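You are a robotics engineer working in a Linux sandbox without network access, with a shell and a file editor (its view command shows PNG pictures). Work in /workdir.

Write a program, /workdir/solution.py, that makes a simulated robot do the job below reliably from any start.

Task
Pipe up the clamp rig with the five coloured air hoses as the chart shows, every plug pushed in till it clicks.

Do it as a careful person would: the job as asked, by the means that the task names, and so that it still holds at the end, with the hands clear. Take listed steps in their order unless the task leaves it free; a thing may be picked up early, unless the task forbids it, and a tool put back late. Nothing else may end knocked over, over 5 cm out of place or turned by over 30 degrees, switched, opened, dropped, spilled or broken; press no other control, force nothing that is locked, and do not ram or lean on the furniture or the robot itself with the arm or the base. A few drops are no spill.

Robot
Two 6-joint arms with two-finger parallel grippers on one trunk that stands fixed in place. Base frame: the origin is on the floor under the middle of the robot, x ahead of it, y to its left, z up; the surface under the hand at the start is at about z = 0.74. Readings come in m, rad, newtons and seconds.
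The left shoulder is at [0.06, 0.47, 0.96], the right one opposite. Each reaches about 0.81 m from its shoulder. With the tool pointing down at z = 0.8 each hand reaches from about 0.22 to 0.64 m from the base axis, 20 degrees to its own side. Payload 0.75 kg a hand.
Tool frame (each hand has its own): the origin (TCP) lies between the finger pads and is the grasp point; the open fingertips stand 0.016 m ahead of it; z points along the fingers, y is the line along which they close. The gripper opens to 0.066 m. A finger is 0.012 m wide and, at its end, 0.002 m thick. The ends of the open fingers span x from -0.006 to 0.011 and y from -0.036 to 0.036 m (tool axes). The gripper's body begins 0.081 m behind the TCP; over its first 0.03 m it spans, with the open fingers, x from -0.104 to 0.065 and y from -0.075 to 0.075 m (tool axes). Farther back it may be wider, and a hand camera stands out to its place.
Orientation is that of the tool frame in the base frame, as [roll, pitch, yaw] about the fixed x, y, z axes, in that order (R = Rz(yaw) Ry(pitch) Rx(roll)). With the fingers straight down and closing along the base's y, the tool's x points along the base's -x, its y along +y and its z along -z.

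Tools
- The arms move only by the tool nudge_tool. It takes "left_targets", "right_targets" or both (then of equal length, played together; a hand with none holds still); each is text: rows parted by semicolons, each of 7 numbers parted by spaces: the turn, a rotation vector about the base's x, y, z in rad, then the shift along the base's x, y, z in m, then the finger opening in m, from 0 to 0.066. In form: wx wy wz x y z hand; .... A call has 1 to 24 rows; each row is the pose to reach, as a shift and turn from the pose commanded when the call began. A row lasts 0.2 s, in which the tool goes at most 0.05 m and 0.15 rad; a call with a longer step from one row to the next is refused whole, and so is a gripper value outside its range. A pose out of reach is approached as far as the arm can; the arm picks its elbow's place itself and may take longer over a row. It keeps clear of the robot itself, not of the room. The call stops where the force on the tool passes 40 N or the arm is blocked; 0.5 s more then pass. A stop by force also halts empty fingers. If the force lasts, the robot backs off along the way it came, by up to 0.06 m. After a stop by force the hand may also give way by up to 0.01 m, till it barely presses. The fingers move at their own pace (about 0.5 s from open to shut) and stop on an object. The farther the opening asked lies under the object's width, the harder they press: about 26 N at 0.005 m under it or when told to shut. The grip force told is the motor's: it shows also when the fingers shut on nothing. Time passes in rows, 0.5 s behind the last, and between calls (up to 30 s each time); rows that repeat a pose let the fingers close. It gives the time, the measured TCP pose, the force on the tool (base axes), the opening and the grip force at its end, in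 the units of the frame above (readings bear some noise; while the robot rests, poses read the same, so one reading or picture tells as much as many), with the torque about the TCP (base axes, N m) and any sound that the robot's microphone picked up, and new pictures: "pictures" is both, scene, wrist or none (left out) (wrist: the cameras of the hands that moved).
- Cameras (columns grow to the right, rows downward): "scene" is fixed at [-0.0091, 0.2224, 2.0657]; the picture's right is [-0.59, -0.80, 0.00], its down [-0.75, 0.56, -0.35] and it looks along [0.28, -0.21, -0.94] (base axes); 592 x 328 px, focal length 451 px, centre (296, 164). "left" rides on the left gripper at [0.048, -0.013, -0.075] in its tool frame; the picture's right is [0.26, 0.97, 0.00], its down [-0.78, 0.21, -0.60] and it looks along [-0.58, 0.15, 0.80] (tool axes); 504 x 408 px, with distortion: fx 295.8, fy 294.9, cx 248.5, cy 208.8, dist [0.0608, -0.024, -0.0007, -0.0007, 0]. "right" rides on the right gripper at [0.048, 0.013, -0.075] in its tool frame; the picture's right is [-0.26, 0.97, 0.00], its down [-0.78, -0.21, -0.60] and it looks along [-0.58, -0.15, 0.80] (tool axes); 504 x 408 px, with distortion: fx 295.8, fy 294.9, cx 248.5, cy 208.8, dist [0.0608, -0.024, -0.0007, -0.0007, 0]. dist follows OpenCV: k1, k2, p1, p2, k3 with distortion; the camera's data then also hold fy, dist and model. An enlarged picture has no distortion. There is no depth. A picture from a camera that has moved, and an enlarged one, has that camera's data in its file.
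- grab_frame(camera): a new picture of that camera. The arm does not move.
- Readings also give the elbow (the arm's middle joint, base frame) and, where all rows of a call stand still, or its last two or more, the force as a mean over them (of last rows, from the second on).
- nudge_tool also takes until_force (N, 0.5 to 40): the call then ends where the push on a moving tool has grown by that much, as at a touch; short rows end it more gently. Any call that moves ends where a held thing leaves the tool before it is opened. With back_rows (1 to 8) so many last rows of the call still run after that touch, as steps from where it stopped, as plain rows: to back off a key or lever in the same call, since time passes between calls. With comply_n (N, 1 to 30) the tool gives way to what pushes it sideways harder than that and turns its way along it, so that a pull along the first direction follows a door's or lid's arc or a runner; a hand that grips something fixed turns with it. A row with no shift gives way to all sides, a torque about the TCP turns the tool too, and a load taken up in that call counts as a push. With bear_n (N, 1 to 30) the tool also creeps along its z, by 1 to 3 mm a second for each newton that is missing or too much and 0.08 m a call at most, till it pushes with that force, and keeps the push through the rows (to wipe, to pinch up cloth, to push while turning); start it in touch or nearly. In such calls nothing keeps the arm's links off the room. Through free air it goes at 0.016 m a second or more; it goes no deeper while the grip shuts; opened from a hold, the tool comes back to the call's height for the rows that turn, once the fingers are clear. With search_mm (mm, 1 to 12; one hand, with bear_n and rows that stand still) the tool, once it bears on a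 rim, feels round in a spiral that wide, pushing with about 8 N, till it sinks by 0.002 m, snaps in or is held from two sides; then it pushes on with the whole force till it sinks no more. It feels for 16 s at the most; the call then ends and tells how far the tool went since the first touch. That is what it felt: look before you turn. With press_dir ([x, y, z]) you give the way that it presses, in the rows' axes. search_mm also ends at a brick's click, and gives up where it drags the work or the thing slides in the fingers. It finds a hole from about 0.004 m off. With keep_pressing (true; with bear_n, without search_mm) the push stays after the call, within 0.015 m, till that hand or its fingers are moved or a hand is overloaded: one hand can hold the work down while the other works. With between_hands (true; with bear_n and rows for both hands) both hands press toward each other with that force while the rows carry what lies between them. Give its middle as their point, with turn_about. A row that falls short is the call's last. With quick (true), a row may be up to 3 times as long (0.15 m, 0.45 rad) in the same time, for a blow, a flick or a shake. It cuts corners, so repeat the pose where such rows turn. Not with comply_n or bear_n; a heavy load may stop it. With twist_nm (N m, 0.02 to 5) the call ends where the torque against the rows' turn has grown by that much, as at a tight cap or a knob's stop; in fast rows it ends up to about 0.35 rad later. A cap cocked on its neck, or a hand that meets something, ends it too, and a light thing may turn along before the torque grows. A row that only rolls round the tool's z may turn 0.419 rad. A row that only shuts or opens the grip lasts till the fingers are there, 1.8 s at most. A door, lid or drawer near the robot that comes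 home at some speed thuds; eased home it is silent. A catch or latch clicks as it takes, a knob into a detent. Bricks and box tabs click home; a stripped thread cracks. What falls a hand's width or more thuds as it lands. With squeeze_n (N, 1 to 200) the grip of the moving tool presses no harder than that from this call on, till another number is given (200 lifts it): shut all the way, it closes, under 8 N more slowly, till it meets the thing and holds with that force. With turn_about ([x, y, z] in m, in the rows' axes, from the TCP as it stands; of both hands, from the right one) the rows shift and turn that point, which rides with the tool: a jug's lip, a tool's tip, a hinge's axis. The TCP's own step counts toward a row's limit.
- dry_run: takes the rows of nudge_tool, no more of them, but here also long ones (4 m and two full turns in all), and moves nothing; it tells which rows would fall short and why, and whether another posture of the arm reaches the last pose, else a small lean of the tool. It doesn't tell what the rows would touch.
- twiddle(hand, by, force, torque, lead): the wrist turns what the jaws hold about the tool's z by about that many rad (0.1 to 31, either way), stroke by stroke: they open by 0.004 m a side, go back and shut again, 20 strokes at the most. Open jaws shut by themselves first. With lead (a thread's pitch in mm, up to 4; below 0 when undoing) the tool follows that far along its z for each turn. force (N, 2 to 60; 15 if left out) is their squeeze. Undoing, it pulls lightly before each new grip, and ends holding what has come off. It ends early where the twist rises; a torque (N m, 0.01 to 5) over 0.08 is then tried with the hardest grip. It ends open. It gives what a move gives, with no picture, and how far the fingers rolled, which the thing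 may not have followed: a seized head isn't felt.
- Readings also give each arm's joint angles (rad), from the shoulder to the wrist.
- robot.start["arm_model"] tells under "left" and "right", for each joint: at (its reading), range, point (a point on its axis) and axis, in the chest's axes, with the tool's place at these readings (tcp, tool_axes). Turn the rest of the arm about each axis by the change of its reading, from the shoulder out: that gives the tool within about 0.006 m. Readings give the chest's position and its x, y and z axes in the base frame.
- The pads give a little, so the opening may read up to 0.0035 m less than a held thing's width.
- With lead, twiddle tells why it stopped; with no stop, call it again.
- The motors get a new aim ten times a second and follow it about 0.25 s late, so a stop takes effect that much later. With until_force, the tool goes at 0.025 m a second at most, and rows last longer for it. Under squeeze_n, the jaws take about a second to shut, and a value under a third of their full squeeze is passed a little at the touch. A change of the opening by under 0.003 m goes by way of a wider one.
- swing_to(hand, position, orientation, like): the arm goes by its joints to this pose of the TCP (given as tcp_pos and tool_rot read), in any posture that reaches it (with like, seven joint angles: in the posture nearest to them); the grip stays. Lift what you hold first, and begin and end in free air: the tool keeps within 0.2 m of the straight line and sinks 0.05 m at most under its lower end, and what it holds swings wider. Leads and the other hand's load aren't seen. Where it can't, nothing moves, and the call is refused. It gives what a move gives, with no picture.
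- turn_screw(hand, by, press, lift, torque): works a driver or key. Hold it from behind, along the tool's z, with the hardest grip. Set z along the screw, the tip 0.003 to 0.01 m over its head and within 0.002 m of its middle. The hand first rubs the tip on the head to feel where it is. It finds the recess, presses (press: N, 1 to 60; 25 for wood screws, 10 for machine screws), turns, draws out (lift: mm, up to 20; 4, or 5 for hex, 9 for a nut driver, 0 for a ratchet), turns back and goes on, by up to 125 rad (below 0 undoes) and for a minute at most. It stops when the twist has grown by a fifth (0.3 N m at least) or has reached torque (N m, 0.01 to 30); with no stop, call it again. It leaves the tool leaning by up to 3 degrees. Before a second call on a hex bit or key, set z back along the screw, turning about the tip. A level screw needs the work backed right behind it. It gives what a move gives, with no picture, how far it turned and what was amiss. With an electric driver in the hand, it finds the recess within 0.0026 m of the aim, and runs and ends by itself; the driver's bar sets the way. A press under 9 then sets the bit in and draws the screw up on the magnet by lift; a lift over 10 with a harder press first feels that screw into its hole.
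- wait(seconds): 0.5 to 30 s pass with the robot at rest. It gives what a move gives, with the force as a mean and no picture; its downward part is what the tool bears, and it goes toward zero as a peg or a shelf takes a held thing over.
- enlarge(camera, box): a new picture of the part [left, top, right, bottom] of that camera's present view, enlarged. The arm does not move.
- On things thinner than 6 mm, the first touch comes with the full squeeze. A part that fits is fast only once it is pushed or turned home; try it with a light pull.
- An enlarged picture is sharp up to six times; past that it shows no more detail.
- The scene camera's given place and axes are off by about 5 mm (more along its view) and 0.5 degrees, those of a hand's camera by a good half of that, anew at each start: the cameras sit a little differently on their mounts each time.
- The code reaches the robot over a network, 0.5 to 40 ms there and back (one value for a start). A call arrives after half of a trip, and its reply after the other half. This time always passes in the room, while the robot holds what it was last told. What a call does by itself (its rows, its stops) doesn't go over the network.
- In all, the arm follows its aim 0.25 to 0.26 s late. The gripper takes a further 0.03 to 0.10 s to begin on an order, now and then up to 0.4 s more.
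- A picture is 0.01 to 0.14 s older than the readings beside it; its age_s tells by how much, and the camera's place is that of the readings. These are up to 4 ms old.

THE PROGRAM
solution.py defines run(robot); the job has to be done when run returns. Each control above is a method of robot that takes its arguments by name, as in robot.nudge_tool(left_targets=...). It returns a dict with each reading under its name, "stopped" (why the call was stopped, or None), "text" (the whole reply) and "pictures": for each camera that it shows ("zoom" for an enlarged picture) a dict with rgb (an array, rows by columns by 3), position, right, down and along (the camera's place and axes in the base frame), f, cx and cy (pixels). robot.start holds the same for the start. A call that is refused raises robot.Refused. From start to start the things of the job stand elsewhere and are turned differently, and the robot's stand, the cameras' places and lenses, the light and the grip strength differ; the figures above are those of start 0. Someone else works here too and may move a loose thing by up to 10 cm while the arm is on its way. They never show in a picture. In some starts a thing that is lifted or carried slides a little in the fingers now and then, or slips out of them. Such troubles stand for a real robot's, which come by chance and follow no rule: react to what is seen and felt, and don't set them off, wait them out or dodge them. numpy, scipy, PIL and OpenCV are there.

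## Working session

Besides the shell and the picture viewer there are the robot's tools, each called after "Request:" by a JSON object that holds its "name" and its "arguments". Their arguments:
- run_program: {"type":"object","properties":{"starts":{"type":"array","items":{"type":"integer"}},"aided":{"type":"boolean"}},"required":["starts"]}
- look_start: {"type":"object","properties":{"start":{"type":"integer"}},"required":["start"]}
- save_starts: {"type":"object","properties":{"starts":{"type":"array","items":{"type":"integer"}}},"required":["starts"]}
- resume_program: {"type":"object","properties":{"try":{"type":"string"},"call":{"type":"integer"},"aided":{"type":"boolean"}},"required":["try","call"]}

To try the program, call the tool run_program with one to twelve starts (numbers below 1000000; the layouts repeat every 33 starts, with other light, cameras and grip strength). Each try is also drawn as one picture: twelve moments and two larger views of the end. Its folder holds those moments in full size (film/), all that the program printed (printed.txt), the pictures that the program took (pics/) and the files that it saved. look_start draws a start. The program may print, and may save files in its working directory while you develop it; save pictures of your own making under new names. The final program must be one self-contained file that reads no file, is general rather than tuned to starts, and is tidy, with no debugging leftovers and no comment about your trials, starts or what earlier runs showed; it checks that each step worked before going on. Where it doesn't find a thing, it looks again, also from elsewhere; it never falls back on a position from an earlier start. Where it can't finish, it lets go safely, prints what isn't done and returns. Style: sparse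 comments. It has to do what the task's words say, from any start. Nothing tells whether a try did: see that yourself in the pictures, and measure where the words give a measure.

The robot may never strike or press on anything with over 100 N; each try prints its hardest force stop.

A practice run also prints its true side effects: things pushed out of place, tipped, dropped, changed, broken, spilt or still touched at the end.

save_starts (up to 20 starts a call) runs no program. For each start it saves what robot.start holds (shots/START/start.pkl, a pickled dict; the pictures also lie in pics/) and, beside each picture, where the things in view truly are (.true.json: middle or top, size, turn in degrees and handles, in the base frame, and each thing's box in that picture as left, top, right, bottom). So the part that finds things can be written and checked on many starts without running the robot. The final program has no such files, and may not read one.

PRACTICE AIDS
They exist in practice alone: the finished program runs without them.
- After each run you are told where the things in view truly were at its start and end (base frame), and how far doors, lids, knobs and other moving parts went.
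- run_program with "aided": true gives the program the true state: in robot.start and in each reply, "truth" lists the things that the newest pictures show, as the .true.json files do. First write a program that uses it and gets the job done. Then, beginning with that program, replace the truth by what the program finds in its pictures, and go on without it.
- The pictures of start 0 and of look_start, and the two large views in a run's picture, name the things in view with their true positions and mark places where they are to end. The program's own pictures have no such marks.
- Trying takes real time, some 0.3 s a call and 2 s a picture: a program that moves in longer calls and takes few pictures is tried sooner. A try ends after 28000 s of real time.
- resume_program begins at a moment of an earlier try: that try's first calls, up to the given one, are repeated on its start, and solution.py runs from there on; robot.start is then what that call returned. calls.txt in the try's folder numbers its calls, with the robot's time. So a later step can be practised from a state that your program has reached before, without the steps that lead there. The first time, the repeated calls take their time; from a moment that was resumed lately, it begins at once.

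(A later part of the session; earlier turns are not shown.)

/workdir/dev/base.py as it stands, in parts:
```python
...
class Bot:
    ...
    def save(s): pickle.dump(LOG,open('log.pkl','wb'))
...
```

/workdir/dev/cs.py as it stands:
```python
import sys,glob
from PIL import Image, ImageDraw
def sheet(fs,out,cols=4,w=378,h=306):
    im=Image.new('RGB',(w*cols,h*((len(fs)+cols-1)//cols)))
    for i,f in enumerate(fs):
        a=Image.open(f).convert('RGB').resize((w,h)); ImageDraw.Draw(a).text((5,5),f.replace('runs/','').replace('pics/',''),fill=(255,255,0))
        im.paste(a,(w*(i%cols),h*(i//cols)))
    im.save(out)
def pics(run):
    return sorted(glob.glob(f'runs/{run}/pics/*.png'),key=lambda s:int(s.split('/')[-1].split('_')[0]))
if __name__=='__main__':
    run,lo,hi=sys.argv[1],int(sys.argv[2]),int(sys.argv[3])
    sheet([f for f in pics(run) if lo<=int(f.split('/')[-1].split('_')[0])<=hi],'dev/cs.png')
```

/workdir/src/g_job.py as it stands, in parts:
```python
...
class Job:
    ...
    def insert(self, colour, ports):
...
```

View /workdir/dev/chk504.png

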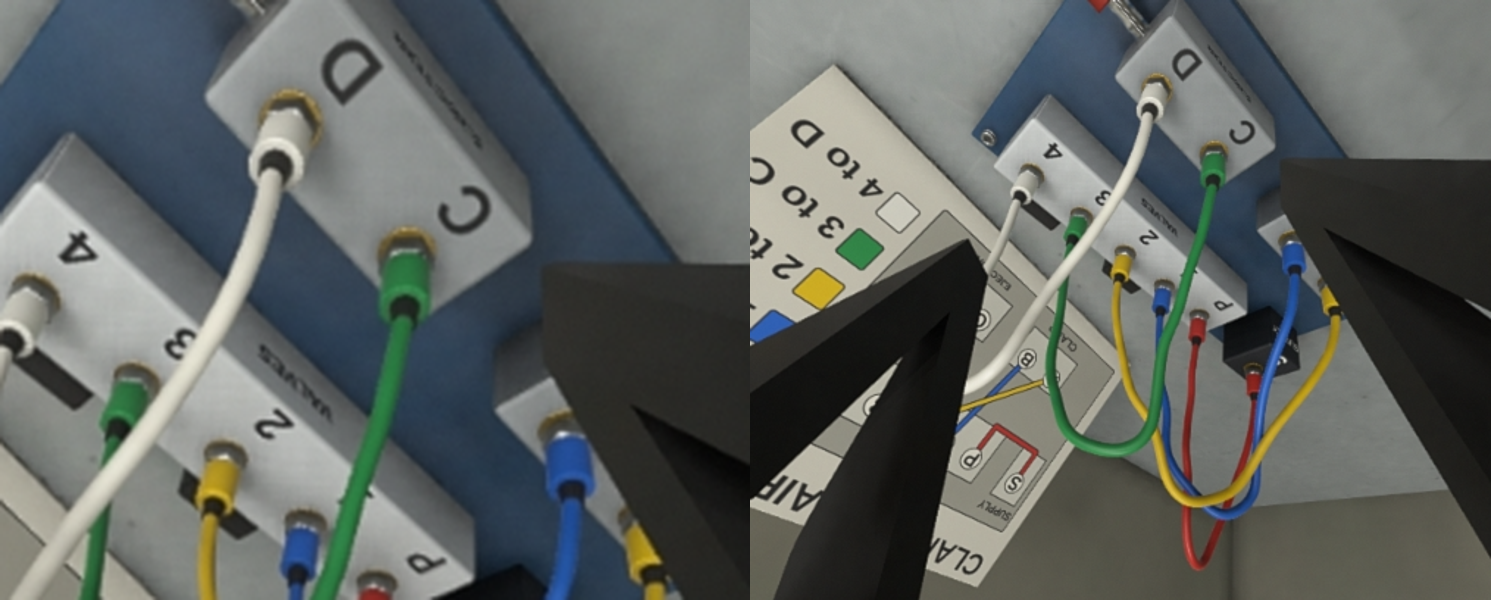

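Request:
{"name": "run_program", "arguments": {"starts": [514,515,516,517,519,522,523,524,525,526,527]}}

```text
start 514: the program ran to its end; ended at 808 s after 538 calls; force stops 0; side effects: none; picture: runs/061_start514/film.png
truly, at the start (base frame, m): red air hose middle [0.404, -0.311, 0.744]; red hose plug middle [0.297, -0.278, 0.747], turned 152.0 degrees; red hose plug middle [0.317, -0.241, 0.747], turned 152.0 degrees; blue air hose middle [0.529, 0.295, 0.744]; blue hose plug middle [0.42, 0.277, 0.747], turned 179.0 degrees; blue hose plug middle [0.418, 0.302, 0.747], turned -174.0 degrees; yellow air hose middle [0.456, -0.399, 0.744]; yellow hose plug middle [0.354, -0.446, 0.747], turned -166.0 degrees; yellow hose plug middle [0.344, -0.405, 0.747], turned -166.0 degrees; green air hose middle [0.445, 0.215, 0.744]; green hose plug middle [0.344, 0.168, 0.747], turned -167.0 degrees; green hose plug middle [0.334, 0.208, 0.747], turned -165.0 degrees; white air hose middle [0.321, -0.056, 0.744]; white hose plug middle [0.316, 0.057, 0.747], turned 108.0 degrees; hose chart middle [0.727, 0.014, 0.873], turned -86.0 degrees
truly, at the end (base frame, m): red air hose middle [0.524, 0.05, 0.914]; red hose plug middle [0.518, 0.011, 0.8], turned 20.0 degrees; red hose plug middle [0.518, 0.096, 0.81], turned -44.0 degrees; blue air hose middle [0.46, -0.02, 0.906]; blue hose plug middle [0.41, -0.017, 0.8], turned -75.0 degrees; blue hose plug middle [0.518, -0.037, 0.8], turned -68.0 degrees; yellow air hose middle [0.471, -0.016, 0.897]; yellow hose plug middle [0.411, 0.037, 0.8], turned 114.0 degrees; yellow hose plug middle [0.518, -0.084, 0.8], turned 68.0 degrees; green air hose middle [0.469, -0.111, 0.907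]; green hose plug middle [0.518, -0.133, 0.8], turned 92.0 degrees; white air hose middle [0.469, -0.17, 0.908]; white hose plug middle [0.518, -0.181, 0.8], turned 48.0 degrees; white hose plug middle [0.41, -0.162, 0.8], turned 66.0 degrees
blue hose: a move was stopped: stopped in row 7 (left hand): the held thing left the tool; the commanded pose is now the measured one
All five hoses have clicked in at both ends.

start 515: the program ran to its end; ended at 821 s after 590 calls; force stops 0; side effects: none; picture: runs/061_start515/film.png
truly, at the start (base frame, m): red air hose middle [0.394, -0.182, 0.744]; red hose plug middle [0.288, -0.215, 0.747], turned -174.0 degrees; red hose plug middle [0.283, -0.173, 0.747], turned -173.0 degrees; blue air hose middle [0.457, 0.382, 0.747]; blue hose plug middle [0.352, 0.42, 0.749], turned 37.0 degrees; blue hose plug middle [0.372, 0.456, 0.748], turned 66.0 degrees; yellow air hose middle [0.468, -0.351, 0.744]; yellow hose plug middle [0.357, -0.335, 0.747], turned 161.0 degrees; yellow hose plug middle [0.37, -0.295, 0.747], turned 162.0 degrees; green air hose middle [0.435, 0.37, 0.748]; green hose plug middle [0.34, 0.307, 0.748], turned 23.0 degrees; green hose plug middle [0.326, 0.353, 0.748], turned 129.0 degrees; white hose plug middle [0.302, 0.156, 0.747], turned 59.0 degrees; hose chart middle [0.74, -0.04, 0.873], turned -89.0 degrees
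truly, at the end (base frame, m): red air hose middle [0.525, 0.148, 0.914]; red hose plug middle [0.518, 0.111, 0.8], turned 45.0 degrees; red hose plug middle [0.518, 0.195, 0.81], turned -84.0 degrees; blue air hose middle [0.447, 0.016, 0.86]; blue hose plug middle [0.41, 0.083, 0.8], turned -59.0 degrees; blue hose plug middle [0.518, 0.063, 0.8], turned -113.0 degrees; yellow air hose middle [0.479, 0.083, 0.9]; yellow hose plug middle [0.518, 0.015, 0.8], turned 70.0 degrees; yellow hose plug middle [0.41, 0.137, 0.8], turned -89.0 degrees; green air hose middle [0.469, -0.07, 0.878]; green hose plug middle [0.518, -0.034, 0.8], turned 111.0 degrees; white air hose middle [0.467, -0.062, 0.908]; white hose plug middle [0.518, -0.081, 0.8], turned 97.0 degrees; white hose plug middle [0.41, -0.062, 0.8], turned 6.0 degrees
yellow hose: a move was stopped: stopped in row 11 (right hand): the held thing left the tool; the commanded pose is now the measured one
All five hoses have clicked in at both ends.

start 516: the program ran to its end; ended at 827 s after 546 calls; force stops 0; side effects: none; picture: runs/061_start516/film.png
truly, at the start (base frame, m): red air hose middle [0.467, -0.245, 0.744]; red hose plug middle [0.381, -0.257, 0.747], turned -154.0 degrees; red hose plug middle [0.363, -0.218, 0.747], turned -143.0 degrees; blue air hose middle [0.502, 0.332, 0.744]; blue hose plug middle [0.401, 0.283, 0.747], turned -166.0 degrees; blue hose plug middle [0.391, 0.324, 0.747], turned -165.0 degrees; yellow air hose middle [0.45, -0.403, 0.744]; yellow hose plug middle [0.338, -0.414, 0.747], turned 175.0 degrees; yellow hose plug middle [0.342, -0.372, 0.747], turned 176.0 degrees; green air hose middle [0.517, 0.167, 0.744]; green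 hose plug middle [0.406, 0.186, 0.747], turned 155.0 degrees; green hose plug middle [0.423, 0.224, 0.747], turned 155.0 degrees; white air hose middle [0.328, -0.013, 0.744]; white hose plug middle [0.326, 0.099, 0.747], turned 79.0 degrees; white hose plug middle [0.367, 0.092, 0.747], turned 81.0 degrees
truly, at the end (base frame, m): red air hose middle [0.567, 0.021, 0.897]; red hose plug middle [0.568, 0.011, 0.8], turned -8.0 degrees; red hose plug middle [0.568, 0.095, 0.81], turned -25.0 degrees; blue air hose middle [0.521, -0.015, 0.904]; blue hose plug middle [0.568, -0.037, 0.8], turned 89.0 degrees; blue hose plug middle [0.46, -0.017, 0.8], turned -81.0 degrees; yellow air hose middle [0.531, -0.015, 0.898]; yellow hose plug middle [0.568, -0.085, 0.8], turned 62.0 degrees; yellow hose plug middle [0.46, 0.037, 0.8], turned -106.0 degrees; green air hose middle [0.516, -0.106, 0.907]; green hose plug middle [0.568, -0.133, 0.8], turned 85.0 degrees; white air hose middle [0.516, -0.167, 0.908]; white hose plug middle [0.568, -0.181, 0.8], turned 65.0 degrees; white hose plug middle [0.46, -0.162, 0.8], turned 69.0 degrees
red hose: the plug in the right hand sits too steeply and has to be gripped anew
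All five hoses have clicked in at both ends.

start 517: the program ran to its end; ended at 906 s after 596 calls; force stops 0; side effects: none; picture: runs/061_start517/film.png
truly, at the start (base frame, m): red air hose middle [0.426, -0.261, 0.744]; red hose plug middle [0.318, -0.269, 0.747], turned 179.0 degrees; red hose plug middle [0.318, -0.228, 0.747], turned 176.0 degrees; blue air hose middle [0.55, 0.236, 0.746]; blue hose plug middle [0.443, 0.271, 0.748], turned -32.0 degrees; blue hose plug middle [0.47, 0.317, 0.747], turned 158.0 degrees; yellow air hose middle [0.539, -0.338, 0.744]; yellow hose plug middle [0.449, -0.404, 0.747], turned -154.0 degrees; yellow hose plug middle [0.431, -0.367, 0.747], turned -153.0 degrees; green air hose middle [0.452, 0.227, 0.744]; green hose plug middle [0.339, 0.211, 0.747], turned 178.0 degrees; green hose plug middle [0.346, 0.256, 0.747], turned 173.0 degrees; white air hose middle [0.319, -0.001, 0.744]; white hose plug middle [0.261, 0.088, 0.747], turned 125.0 degrees; white hose plug middle [0.296, 0.111, 0.747], turned 124.0 degrees
truly, at the end (base frame, m): red air hose middle [0.523, 0.038, 0.912]; red hose plug middle [0.518, 0.011, 0.8], turned 9.0 degrees; red hose plug middle [0.518, 0.095, 0.811], turned -25.0 degrees; blue air hose middle [0.466, -0.085, 0.865]; blue hose plug middle [0.41, -0.017, 0.8], turned -46.0 degrees; blue hose plug middle [0.518, -0.037, 0.801], turned -64.0 degrees; yellow air hose middle [0.464, -0.021, 0.896]; yellow hose plug middle [0.41, 0.037, 0.8], turned 82.0 degrees; yellow hose plug middle [0.517, -0.084, 0.8], turned 76.0 degrees; green air hose middle [0.47, -0.116, 0.908]; green hose plug middle [0.411, -0.108, 0.801], turned -19.0 degrees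; green hose plug middle [0.518, -0.133, 0.8], turned -97.0 degrees; white air hose middle [0.452, -0.151, 0.901]; white hose plug middle [0.41, -0.162, 0.8], turned -108.0 degrees; white hose plug middle [0.518, -0.181, 0.8], turned -27.0 degrees
white hose: a move was stopped: stopped in row 8 (right hand): the held thing left the tool; the commanded pose is now the measured one
white hose: no loose white plug was found that can be gripped
All five hoses have clicked in at both ends.

start 519: the program ran to its end; ended at 857 s after 568 calls; force stops 0; side effects: none; picture: runs/061_start519/film.png
truly, at the start (base frame, m): red air hose middle [0.345, -0.28, 0.744]; red hose plug middle [0.24, -0.318, 0.747], turned -171.0 degrees; red hose plug middle [0.233, -0.276, 0.747], turned -170.0 degrees; blue air hose middle [0.412, 0.393, 0.744]; blue hose plug middle [0.317, 0.333, 0.747], turned -160.0 degrees; blue hose plug middle [0.302, 0.373, 0.747], turned -158.0 degrees; yellow air hose middle [0.344, -0.484, 0.744]; yellow hose plug middle [0.235, -0.458, 0.747], turned 156.0 degrees; yellow hose plug middle [0.252, -0.42, 0.747], turned 156.0 degrees; green air hose middle [0.464, 0.201, 0.744]; green hose plug middle [0.361, 0.2, 0.747], turned 163.0 degrees; green hose plug middle [0.373, 0.241, 0.747], turned 158.0 degrees; white air hose middle [0.276, -0.01, 0.744]; white hose plug middle [0.233, 0.088, 0.747], turned 112.0 degrees; white hose plug middle [0.272, 0.104, 0.747], turned 112.0 degrees; hose chart middle [0.651, 0.057, 0.873], turned -78.0 degrees
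truly, at the end (base frame, m): red air hose middle [0.462, 0.054, 0.911]; red hose plug middle [0.468, 0.095, 0.81], turned 111.0 degrees; red hose plug middle [0.468, 0.012, 0.8], turned 63.0 degrees; blue air hose middle [0.424, -0.016, 0.904]; blue hose plug middle [0.468, -0.037, 0.8], turned 94.0 degrees; blue hose plug middle [0.36, -0.016, 0.801], turned -83.0 degrees; yellow air hose middle [0.408, -0.023, 0.897]; yellow hose plug middle [0.36, 0.037, 0.8], turned 108.0 degrees; yellow hose plug middle [0.467, -0.085, 0.8], turned 70.0 degrees; green air hose middle [0.422, -0.099, 0.897]; green hose plug middle [0.468, -0.133, 0.8], turned 122.0 degrees; green hose plug middle [0.36, -0.107, 0.8], turned -32.0 degrees; white air hose middle [0.403, -0.193, 0.901]; white hose plug middle [0.36, -0.161, 0.8], turned -20.0 degrees; white hose plug middle [0.468, -0.181, 0.8], turned -58.0 degrees
red hose: a move was stopped: stopped in row 3 (right hand): the held thing left the tool; the commanded pose is now the measured one
white hose: the plug in the left hand has no free way to its port
All five hoses have clicked in at both ends.

start 522: the program ran to its end; ended at 1349 s after 787 calls; force stops 2, the hardest at 46 N; side effects: none; picture: runs/061_start522/film.png
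truly, at the start (base frame, m): red air hose middle [0.466, -0.26, 0.744]; red hose plug middle [0.367, -0.305, 0.747], turned -159.0 degrees; red hose plug middle [0.352, -0.266, 0.747], turned -159.0 degrees; blue air hose middle [0.416, 0.391, 0.744]; blue hose plug middle [0.319, 0.335, 0.747], turned -162.0 degrees; blue hose plug middle [0.306, 0.375, 0.747], turned -160.0 degrees; yellow air hose middle [0.406, -0.467, 0.744]; yellow hose plug middle [0.294, -0.477, 0.747], turned 175.0 degrees; yellow hose plug middle [0.298, -0.435, 0.747], turned 175.0 degrees; green air hose middle [0.353, 0.231, 0.744]; green hose plug middle [0.254, 0.181, 0.747], turned -165.0 degrees; green hose plug middle [0.242, 0.221, 0.747], turned -163.0 degrees; white air hose middle [0.243, -0.156, 0.744]; white hose plug middle [0.201, -0.052, 0.747], turned 100.0 degrees; white hose plug middle [0.242, -0.044, 0.747], turned 102.0 degrees; hose chart middle [0.652, -0.006, 0.873], turned -96.0 degrees
truly, at the end (base frame, m): red air hose middle [0.469, 0.043, 0.914]; red hose plug middle [0.468, 0.011, 0.8], turned 29.0 degrees; red hose plug middle [0.468, 0.095, 0.811], turned -47.0 degrees; blue air hose middle [0.423, -0.015, 0.903]; blue hose plug middle [0.468, -0.037, 0.8], turned 98.0 degrees; blue hose plug middle [0.36, -0.017, 0.8], turned -84.0 degrees; yellow air hose middle [0.409, -0.023, 0.897]; yellow hose plug middle [0.361, 0.037, 0.8], turned 108.0 degrees; yellow hose plug middle [0.468, -0.085, 0.8], turned 68.0 degrees; green air hose middle [0.42, -0.111, 0.908]; green hose plug middle [0.468, -0.133, 0.8], turned 100.0 degrees; green hose plug middle [0.36, -0.108, 0.801], turned -19.0 degrees; white air hose middle [0.418, -0.198, 0.882];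 white hose plug middle [0.361, -0.163, 0.8], turned 100.0 degrees; white hose plug middle [0.467, -0.181, 0.801], turned 115.0 degrees
white hose: the right arm can't reach that far
white hose: port D is hidden
white hose: port D is hidden
white hose: the plug in the right hand is not held
white hose: the plug in the right hand has to be laid down better
white hose: a move was stopped: stopped in row 9 (right hand): the force on the tool passed its limit at 46 N (the readings are from after the stop); the commanded pose is now the measured one
white hose: a move was stopped: stopped in row 20 (right hand): the force on the tool passed its limit at 40 N (the readings are from after the stop); the commanded pose is now the measured one
white hose: it has come out of port 4
white hose: the plug in the right hand hangs by its hose and has to be set down
white hose: the plug in the right hand hangs by its hose and has to be set down
white hose: the plug in the right hand has to be laid down better
All five hoses have clicked in at both ends.

start 523: the program ran to its end; ended at 707 s after 484 calls; force stops 0; side effects: none; picture: runs/061_start523/film.png
truly, at the start (base frame, m): red air hose middle [0.47, -0.275, 0.744]; red hose plug middle [0.367, -0.319, 0.747], turned -168.0 degrees; red hose plug middle [0.358, -0.277, 0.747], turned -168.0 degrees; blue air hose middle [0.459, 0.34, 0.744]; blue hose plug middle [0.369, 0.274, 0.747], turned -156.0 degrees; blue hose plug middle [0.351, 0.312, 0.747], turned -154.0 degrees; yellow air hose middle [0.53, -0.447, 0.744]; yellow hose plug middle [0.429, -0.496, 0.747], turned -165.0 degrees; yellow hose plug middle [0.418, -0.455, 0.747], turned -164.0 degrees; green air hose middle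 [0.382, 0.17, 0.744]; green hose plug middle [0.268, 0.165, 0.747], turned 173.0 degrees; green hose plug middle [0.277, 0.206, 0.747], turned 173.0 degrees; white air hose middle [0.282, -0.11, 0.744]; white hose plug middle [0.273, 0.002, 0.747], turned 83.0 degrees; white hose plug middle [0.315, -0.003, 0.747], turned 84.0 degrees
truly, at the end (base frame, m): red air hose middle [0.524, 0.044, 0.913]; red hose plug middle [0.518, 0.011, 0.8], turned 11.0 degrees; red hose plug middle [0.518, 0.095, 0.81], turned -87.0 degrees; blue air hose middle [0.459, -0.02, 0.906]; blue hose plug middle [0.41, -0.017, 0.8], turned -79.0 degrees; blue hose plug middle [0.518, -0.037, 0.8], turned -56.0 degrees; yellow air hose middle [0.47, -0.016, 0.897]; yellow hose plug middle [0.411, 0.037, 0.8], turned 106.0 degrees; yellow hose plug middle [0.518, -0.084, 0.8], turned 69.0 degrees; green air hose middle [0.471, -0.11, 0.907]; green hose plug middle [0.518, -0.133, 0.8], turned 85.0 degrees; white air hose middle [0.467, -0.166, 0.908]; white hose plug middle [0.518, -0.181, 0.8], turned 70.0 degrees; white hose plug middle [0.411, -0.162, 0.8], turned 76.0 degrees
All five hoses have clicked in at both ends.

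start 524: the program ran to its end; ended at 711 s after 497 calls; force stops 0; side effects: none; picture: runs/061_start524/film.png
truly, at the start (base frame, m): red air hose middle [0.497, -0.197, 0.746]; red hose plug middle [0.39, -0.18, 0.748], turned -178.0 degrees; red hose plug middle [0.399, -0.152, 0.75], turned -46.0 degrees; blue air hose middle [0.502, 0.494, 0.744]; blue hose plug middle [0.405, 0.439, 0.747], turned -162.0 degrees; blue hose plug middle [0.392, 0.478, 0.747], turned -160.0 degrees; yellow air hose middle [0.407, -0.307, 0.744]; yellow hose plug middle [0.309, -0.365, 0.747], turned -157.0 degrees; yellow hose plug middle [0.3, -0.333, 0.747], turned -152.0 degrees; green air hose middle [0.375, 0.245, 0.744]; green hose plug middle [0.274, 0.197, 0.748], turned 168.0 degrees; green hose plug middle [0.285, 0.238, 0.747], turned 163.0 degrees; white air hose middle [0.249, -0.002, 0.744]; white hose plug middle [0.271, 0.108, 0.747], turned 66.0 degrees; white hose plug middle [0.31, 0.092, 0.747], turned 68.0 degrees
truly, at the end (base frame, m): red air hose middle [0.507, 0.155, 0.91]; red hose plug middle [0.518, 0.111, 0.8], turned -148.0 degrees; red hose plug middle [0.518, 0.195, 0.81], turned -42.0 degrees; blue air hose middle [0.471, 0.082, 0.905]; blue hose plug middle [0.518, 0.063, 0.801], turned 85.0 degrees; blue hose plug middle [0.41, 0.083, 0.8], turned -70.0 degrees; yellow air hose middle [0.449, 0.067, 0.891]; yellow hose plug middle [0.41, 0.137, 0.8], turned 116.0 degrees; yellow hose plug middle [0.518, 0.015, 0.8], turned 82.0 degrees; green air hose middle [0.452, 0.016, 0.891]; green hose plug middle [0.518, -0.032, 0.801], turned 78.0 degrees; green hose plug middle [0.41, -0.008, 0.8], turned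 -7.0 degrees; white air hose middle [0.468, -0.061, 0.908]; white hose plug middle [0.518, -0.081, 0.8], turned 97.0 degrees; white hose plug middle [0.41, -0.061, 0.8], turned -5.0 degrees
All five hoses have clicked in at both ends.

start 525: the program ran to its end; ended at 766 s after 528 calls; force stops 0; side effects: none; picture: runs/061_start525/film.png
truly, at the start (base frame, m): red air hose middle [0.471, -0.348, 0.744]; red hose plug middle [0.361, -0.329, 0.747], turned 159.0 degrees; red hose plug middle [0.376, -0.29, 0.747], turned 160.0 degrees; blue air hose middle [0.534, 0.306, 0.744]; blue hose plug middle [0.429, 0.342, 0.747], turned 154.0 degrees; blue hose plug middle [0.439, 0.361, 0.747], turned 162.0 degrees; yellow air hose middle [0.485, -0.497, 0.744]; yellow hose plug middle [0.373, -0.491, 0.747], turned 166.0 degrees; yellow hose plug middle [0.384, -0.45, 0.747], turned 167.0 degrees; green air hose middle [0.426, 0.258, 0.744]; green hose plug middle [0.336, 0.193, 0.747], turned -155.0 degrees; green hose plug middle [0.318, 0.229, 0.747], turned -154.0 degrees; white air hose middle [0.305, -0.022, 0.744]; white hose plug middle [0.288, 0.089, 0.747], turned 87.0 degrees; white hose plug middle [0.33, 0.087, 0.747], turned 88.0 degrees; hose chart middle [0.746, 0.068, 0.873], turned -100.0 degrees
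truly, at the end (base frame, m): red air hose middle [0.527, 0.048, 0.914]; red hose plug middle [0.518, 0.011, 0.801], turned 22.0 degrees; red hose plug middle [0.517, 0.096, 0.811], turned -25.0 degrees; blue air hose middle [0.461, -0.022, 0.907]; blue hose plug middle [0.41, -0.017, 0.8], turned -68.0 degrees; blue hose plug middle [0.518, -0.037, 0.8], turned -58.0 degrees; yellow air hose middle [0.47, -0.018, 0.895]; yellow hose plug middle [0.41, 0.037, 0.8], turned 76.0 degrees; yellow hose plug middle [0.518, -0.084, 0.8], turned 68.0 degrees; green air hose middle [0.47, -0.111, 0.907]; green hose plug middle [0.518, -0.133, 0.8], turned 91.0 degrees; white air hose middle [0.462, -0.172, 0.908]; white hose plug middle [0.517, -0.181, 0.8], turned 96.0 degrees; white hose plug middle [0.41, -0.162, 0.8], turned 132.0 degrees
white hose: something is in the way to the white plug
All five hoses have clicked in at both ends.

start 526: the program ran to its end; ended at 857 s after 568 calls; force stops 0; side effects: none; picture: runs/061_start526/film.png
truly, at the start (base frame, m): red air hose middle [0.505, -0.323, 0.744]; red hose plug middle [0.395, -0.303, 0.747], turned 159.0 degrees; red hose plug middle [0.41, -0.264, 0.747], turned 160.0 degrees; blue air hose middle [0.526, 0.265, 0.75]; blue hose plug middle [0.43, 0.309, 0.749], turned 43.0 degrees; yellow air hose middle [0.478, -0.468, 0.744]; yellow hose plug middle [0.369, -0.444, 0.747], turned 156.0 degrees; yellow hose plug middle [0.386, -0.405, 0.747], turned 157.0 degrees; green air hose middle [0.561, 0.26, 0.747]; green hose plug middle [0.472, 0.195, 0.748], turned 125.0 degrees; green hose plug middle [0.463, 0.21, 0.748], turned 101.0 degrees; white air hose middle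 [0.372, -0.152, 0.744]; white hose plug middle [0.319, -0.058, 0.747], turned 119.0 degrees; white hose plug middle [0.356, -0.039, 0.747], turned 118.0 degrees
truly, at the end (base frame, m): red air hose middle [0.579, 0.046, 0.913]; red hose plug middle [0.568, 0.011, 0.8], turned 23.0 degrees; red hose plug middle [0.568, 0.095, 0.81], turned -31.0 degrees; blue air hose middle [0.507, -0.015, 0.907]; blue hose plug middle [0.568, -0.037, 0.8], turned 121.0 degrees; blue hose plug middle [0.46, -0.017, 0.8], turned 93.0 degrees; yellow air hose middle [0.519, -0.016, 0.898]; yellow hose plug middle [0.461, 0.037, 0.8], turned 127.0 degrees; yellow hose plug middle [0.568, -0.084, 0.8], turned 64.0 degrees; green air hose middle [0.52, -0.112, 0.907]; green hose plug middle [0.568, -0.133, 0.8], turned 89.0 degrees; green hose plug middle [0.46, -0.108, 0.8], turned -15.0 degrees; white air hose middle [0.524, -0.172, 0.907]; white hose plug middle [0.568, -0.181, 0.8], turned 44.0 degrees; white hose plug middle [0.46, -0.162, 0.8], turned 81.0 degrees
white hose: no loose white plug was found that can be gripped
All five hoses have clicked in at both ends.

start 527: the program ran to its end; ended at 806 s after 541 calls; force stops 0; side effects: none; picture: runs/061_start527/film.png
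truly, at the start (base frame, m): red air hose middle [0.437, -0.336, 0.744]; red hose plug middle [0.325, -0.336, 0.747], turned 169.0 degrees; red hose plug middle [0.333, -0.295, 0.747], turned 170.0 degrees; blue air hose middle [0.524, 0.309, 0.744]; blue hose plug middle [0.414, 0.33, 0.747], turned 164.0 degrees; blue hose plug middle [0.429, 0.369, 0.747], turned 158.0 degrees; yellow air hose middle [0.376, -0.438, 0.744]; yellow hose plug middle [0.264, -0.43, 0.747], turned 165.0 degrees; yellow hose plug middle [0.275, -0.39, 0.747], turned 166.0 degrees; green air hose middle [0.392, 0.26, 0.744]; green hose plug middle [0.317, 0.18, 0.747], turned -140.0 degrees; green hose plug middle [0.29, 0.212, 0.747], turned -140.0 degrees; white air hose middle [0.326, -0.107, 0.744]; white hose plug middle [0.279, -0.012, 0.747], turned 117.0 degrees; white hose plug middle [0.317, 0.007, 0.747], turned 116.0 degrees; hose chart middle [0.721, -0.07, 0.873], turned -103.0 degrees
truly, at the end (base frame, m): red air hose middle [0.501, 0.056, 0.906]; red hose plug middle [0.518, 0.095, 0.81], turned 128.0 degrees; red hose plug middle [0.518, 0.011, 0.8], turned 21.0 degrees; blue air hose middle [0.476, -0.008, 0.901]; blue hose plug middle [0.518, -0.037, 0.8], turned 91.0 degrees; blue hose plug middle [0.41, -0.017, 0.801], turned -76.0 degrees; yellow air hose middle [0.475, -0.02, 0.902]; yellow hose plug middle [0.518, -0.085, 0.8], turned 60.0 degrees; yellow hose plug middle [0.41, 0.037, 0.802], turned -103.0 degrees; green air hose middle [0.477, -0.158, 0.869]; green hose plug middle [0.518, -0.133, 0.801], turned 74.0 degrees; green hose plug middle [0.41, -0.108, 0.801], turned -18.0 degrees; white air hose middle [0.477, -0.162, 0.906]; white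 hose plug middle [0.518, -0.181, 0.8], turned 53.0 degrees; white hose plug middle [0.41, -0.162, 0.8], turned 46.0 degrees
yellow hose: a move was stopped: stopped in row 9 (right hand): the held thing left the tool; the commanded pose is now the measured one
yellow hose: the plug in the left hand didn't click into port A
All five hoses have clicked in at both ends.
```

```bash
cd /workdir; python -c "
import sys; sys.path.insert(0,'dev')
from cs import pics
from PIL import Image, ImageDraw
S=[514,515,516,523,525,522]
im=Image.new('RGB',(630*3,510*2))
for i,s in enumerate(S):
    fs=[f for f in pics(f'061_start{s}') if f.endswith('_right.png')]
    a=Image.open(fs[-1]).convert('RGB').resize((630,510),Image.LANCZOS)
    ImageDraw.Draw(a).text((5,5),fs[-1],fill=(255,255,0))
    im.paste(a,(630*(i%3),510*(i//3)))
im.save('dev/chk061.png')
"; grep -n -i "force on the tool\|thud" runs/061_start522/calls.txt | cut -c1-260 | head; for d in runs/059_* runs/060_* runs/061_*; do echo -n "$d $(grep -c -i thud $d/calls.txt); "; done; echo; head -3 runs/061_start522/calls.txt | cut -c1-300; ls runs/061_start522/pics | sort -n | awk -F_ '$1>480' | tr '\n' ' '
```

```text
runs/059_start495 0; runs/059_start496 0; runs/059_start497 0; runs/059_start498 0; runs/059_start499 0; runs/059_start500 0; runs/059_start501 0; runs/059_start505 0; runs/059_start518 0; runs/059_start520 0; runs/059_start521 0; runs/060_start502 0; runs/060_start503 0; runs/060_start504 0; runs/060_start506 0; runs/060_start507 0; runs/060_start508 0; runs/060_start509 0; runs/060_start510 0; runs/060_start511 0; runs/060_start512 0; runs/060_start513 0; runs/061_start514 0; runs/061_start515 0; runs/061_start516 0; runs/061_start517 0; runs/061_start519 0; runs/061_start522 0; runs/061_start523 0; runs/061_start524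 0; runs/061_start525 0; runs/061_start526 0; runs/061_start527 0; 
1 0.8 s nudge_tool
2 2.9 s nudge_tool
3 3.6 s swing_to
495_zoom.json 495_zoom.png 503_zoom.json 503_zoom.png 505_zoom.json 505_zoom.png 507_zoom.json 507_zoom.png 509_right.json 509_right.png 511_right.json 511_right.png 513_zoom.json 513_zoom.png 519_zoom.json 519_zoom.png 523_zoom.json 523_zoom.png 526_zoom.json 526_zoom.png 531_zoom.json 531_zoom.png 533_zoom.json 533_zoom.png 535_zoom.json 535_zoom.png 537_zoom.json 537_zoom.png 541_zoom.json 541_zoom.png 543_zoom.json 543_zoom.png 545_zoom.json 545_zoom.png 547_zoom.json 547_zoom.png 556_left.json 556_left.png 558_left.json 558_left.png 561_right.json 561_right.png 563_right.json 563_right.png 566_right.json 566_right.png 568_right.json 568_right.png 572_right.json 572_right.png 574_zoom.json 574_zoom.png 584_left.json 584_left.png 586_left.json 586_left.png 590_right.json 590_right.png 592_right.json 592_right.png 595_right.json 595_right.png 597_right.json 597_right.png 601_right.json 601_right.png 603_zoom.json 603_zoom.png 610_zoom.json 610_zoom.png 619_left.json 619_left.png 621_left.json 621_left.png 629_zoom.json 629_zoom.png 631_left.json 631_left.png 633_left.json 633_left.png 637_zoom.json 637_zoom.png 639_left.json 639_left.png 641_left.json 641_left.png 643_left.json 643_left.png 646_zoom.json 646_zoom.png 652_zoom.json 652_zoom.png 656_zoom.json 656_zoom.png 658_zoom.json 658_zoom.png 660_zoom.json 660_zoom.png 677_zoom.json 677_zoom.png 685_zoom.json 685_zoom.png 687_zoom.json 687_zoom.png 689_zoom.json 689_zoom.png 691_zoom.json 691_zoom.png 694_zoom.json 694_zoom.png 696_zoom.json 696_zoom.png 699_right.json 699_right.png 701_zoom.json 701_zoom.png 718_left.json 718_left.png 721_right.json 721_right.png 723_right.json 723_right.png 726_right.json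 726_right.png 728_right.json 728_right.png 745_left.json 745_left.png 748_right.json 748_right.png 750_right.json 750_right.png 753_right.json 753_right.png 755_right.json 755_right.png 759_right.json 759_right.png 761_zoom.json 761_zoom.png 766_zoom.json 766_zoom.png 773_zoom.json 773_zoom.png 780_left.json 780_left.png 782_left.json 782_left.png 785_right.json 785_right.png 787_right.json 787_right.png 790_left.json 790_left.png 792_left.json 792_left.png 796_right.json 796_right.png 798_right.json 798_right.png 801_right.json 801_right.png 803_right.json 803_right.png 806_right.json 806_right.png 808_zoom.json 808_zoom.png 814_zoom.json 814_zoom.png 818_zoom.json 818_zoom.png 820_zoom.json 820_zoom.png 839_left.json 839_left.png 841_left.json 841_left.png 844_right.json 844_right.png 846_right.json 846_right.png 
```

View /workdir/dev/chk061.png

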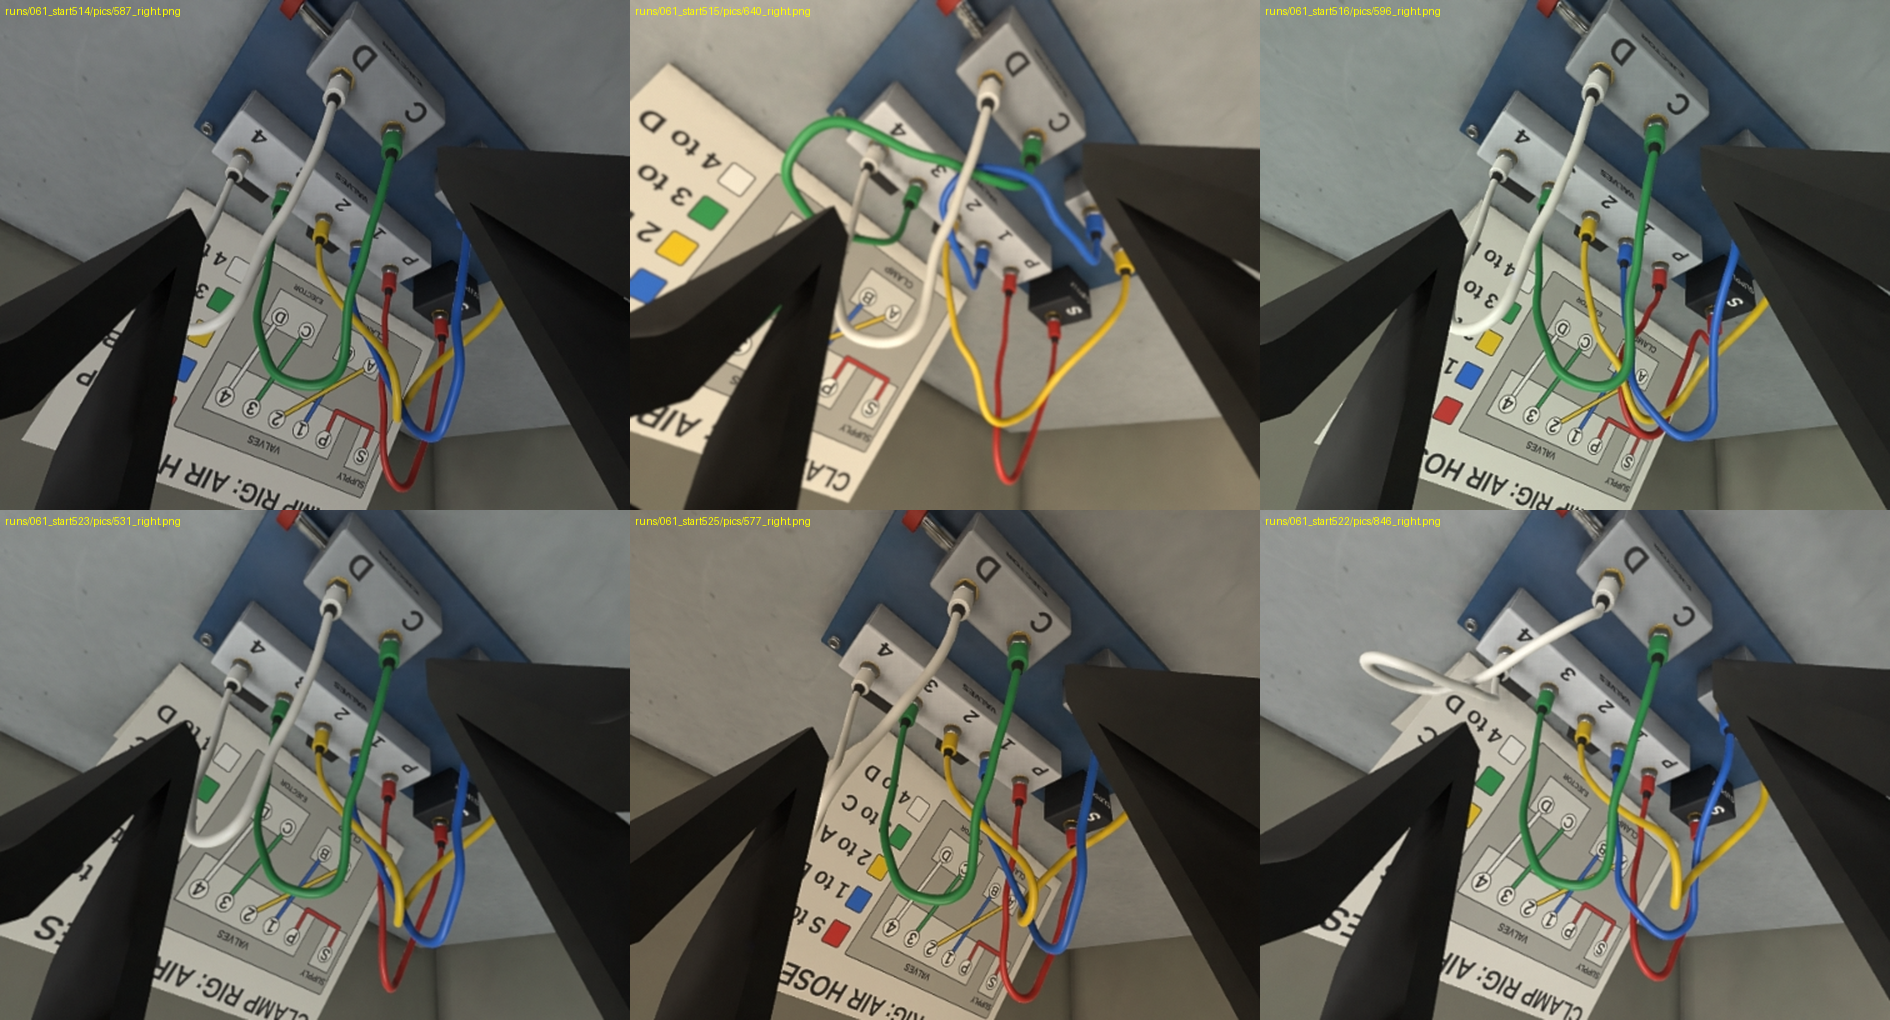

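View /workdir/runs/061_start522/film.png

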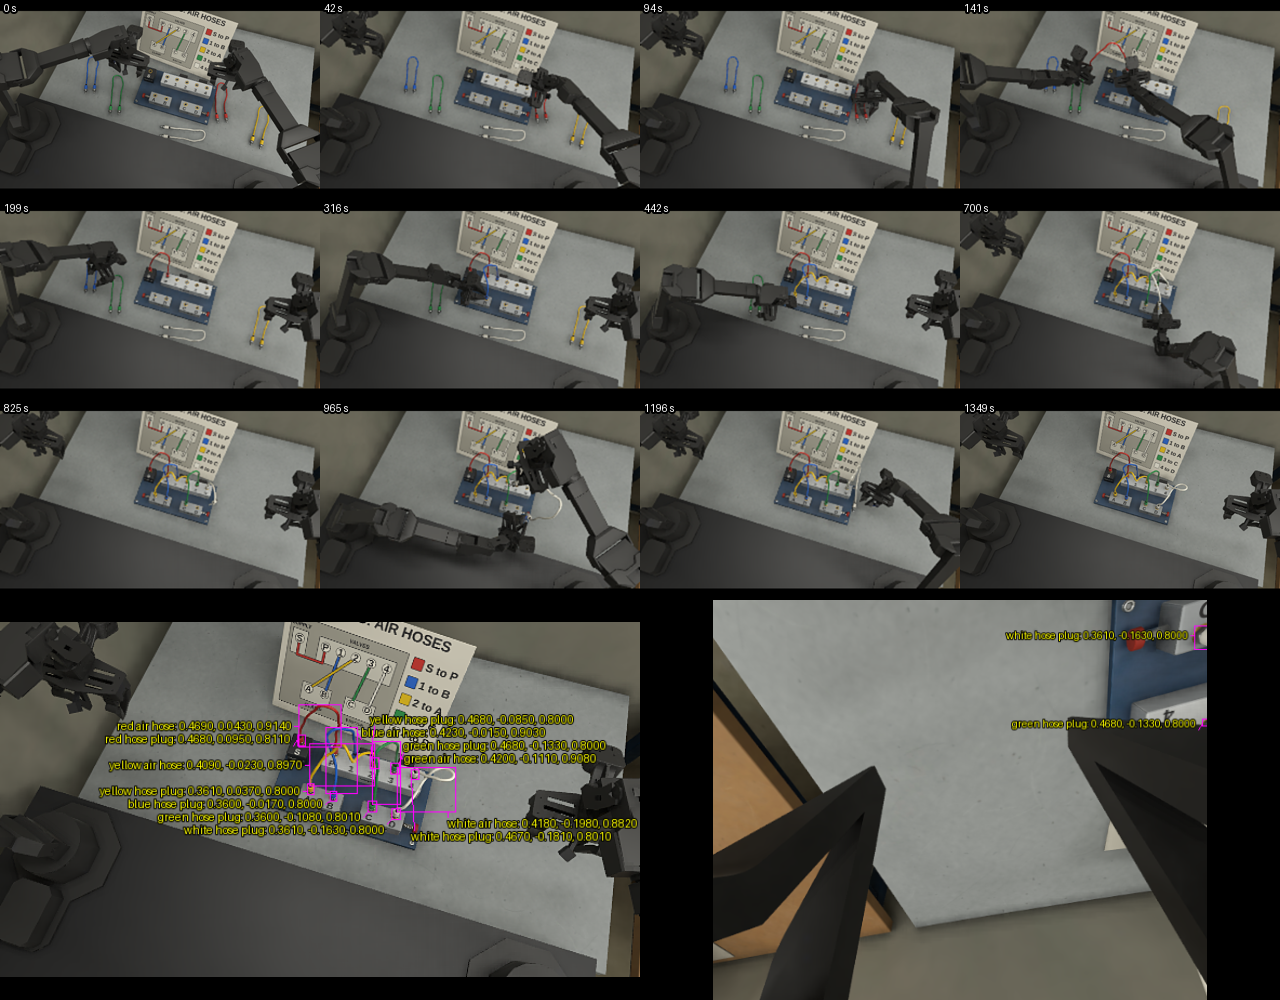

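```bash
cd /workdir; python -c "
import sys; sys.path.insert(0,'dev')
from cs import pics, sheet
from PIL import Image, ImageDraw
S={514:(314,110),515:(322,118),516:(316,106),523:(312,110),525:(310,112),522:(319,108)}
im=Image.new('RGB',(300*6,360))
for i,(s,(u,v)) in enumerate(S.items()):
    fs=[f for f in pics(f'061_start{s}') if f.endswith('_right.png')]
    a=Image.open(fs[-1]).convert('RGB').crop((u-25,v-30,u+25,v+30)).resize((300,360),Image.LANCZOS)
    ImageDraw.Draw(a).text((5,5),str(s),fill=(255,0,0))
    im.paste(a,(300*i,0))
im.save('dev/chk061b.png')
sheet([f for f in pics('061_start522') if 600<=int(f.split('/')[-1].split('_')[0])<=696][:24],'dev/cs.png',cols=6,w=315,h=255)
"; md5sum solution.py; python -m py_compile solution.py && echo ok; grep -n "open(\|np.load\|imwrite\|\.save(\|truth" solution.py
```

```text
c87743ce78133fa45799f40e7a60bbe3  solution.py
ok
345:def is_open(view, centre):
1617:                for name in [name for name in self.room.seated if view and is_open(view, self.cal.port(name))]:
```

View /workdir/dev/chk061b.png

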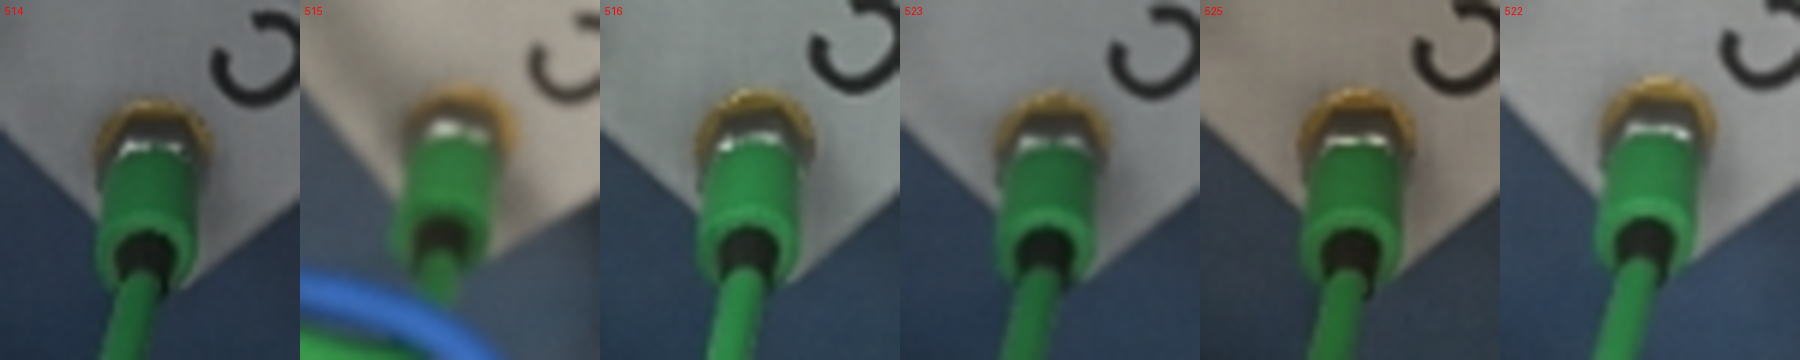

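View /workdir/dev/cs.png

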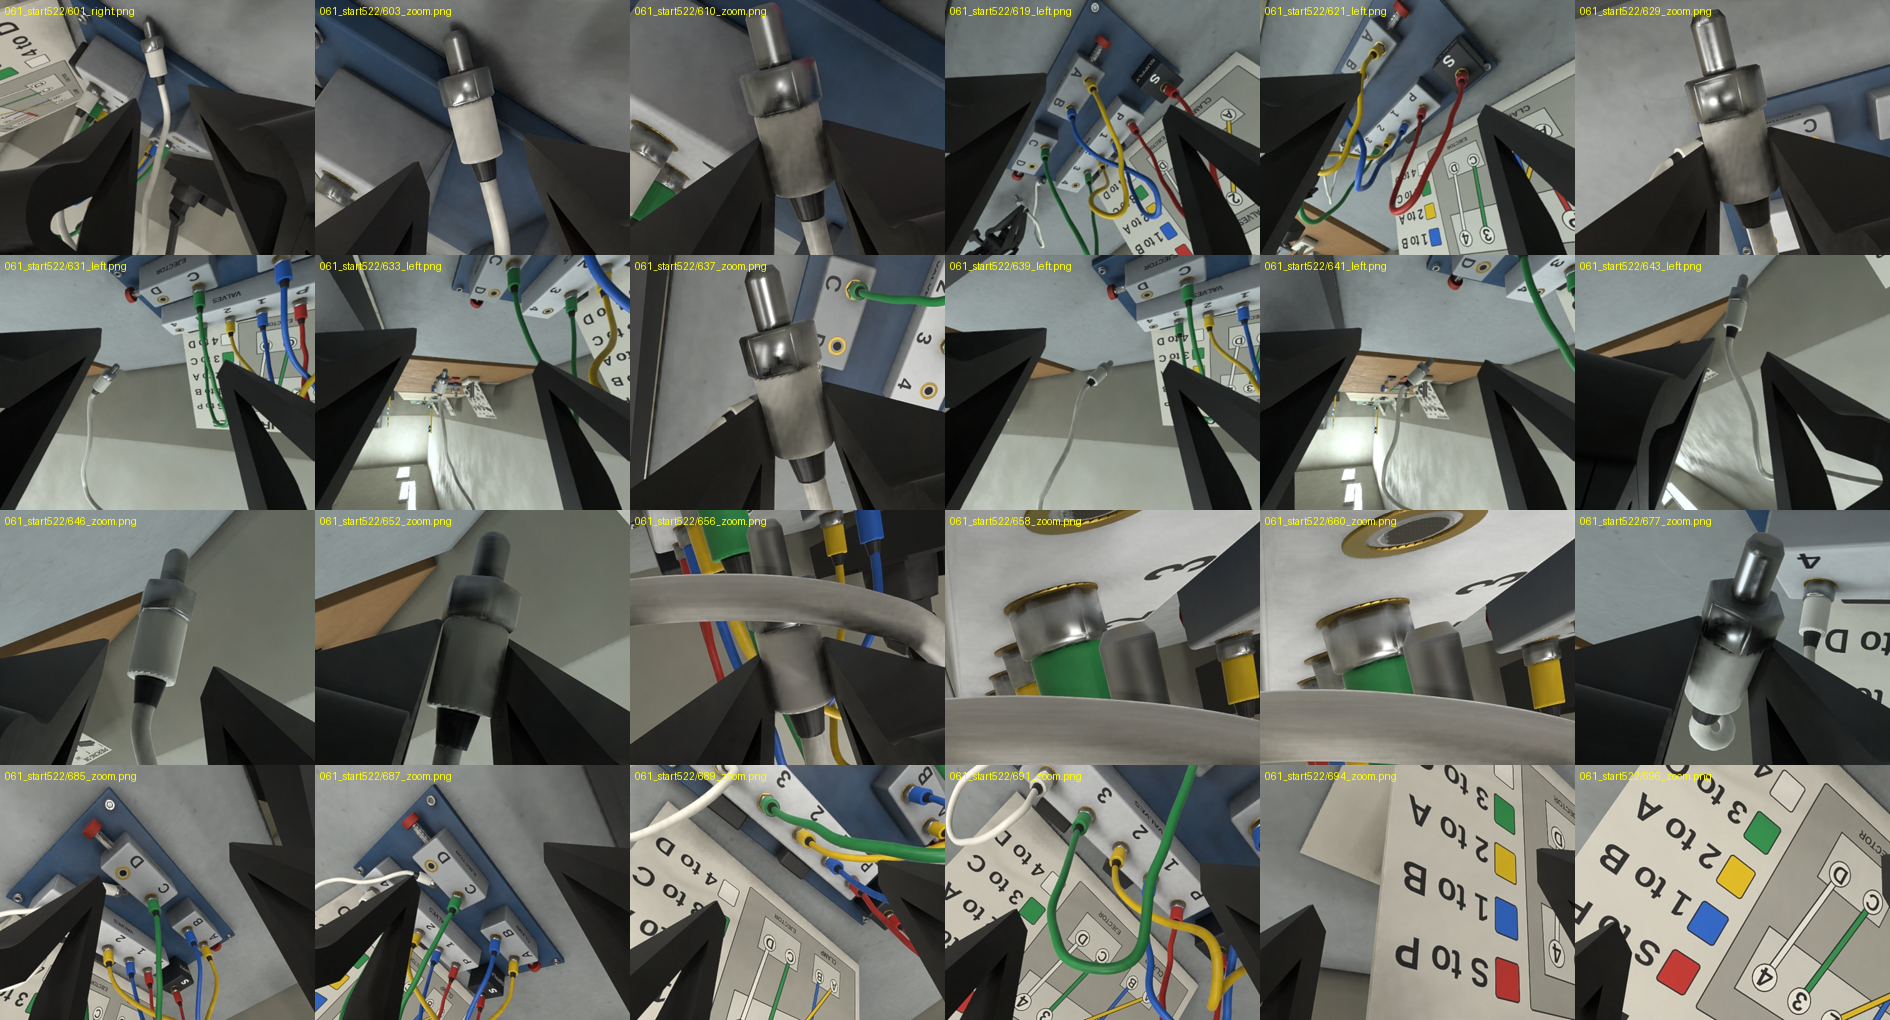

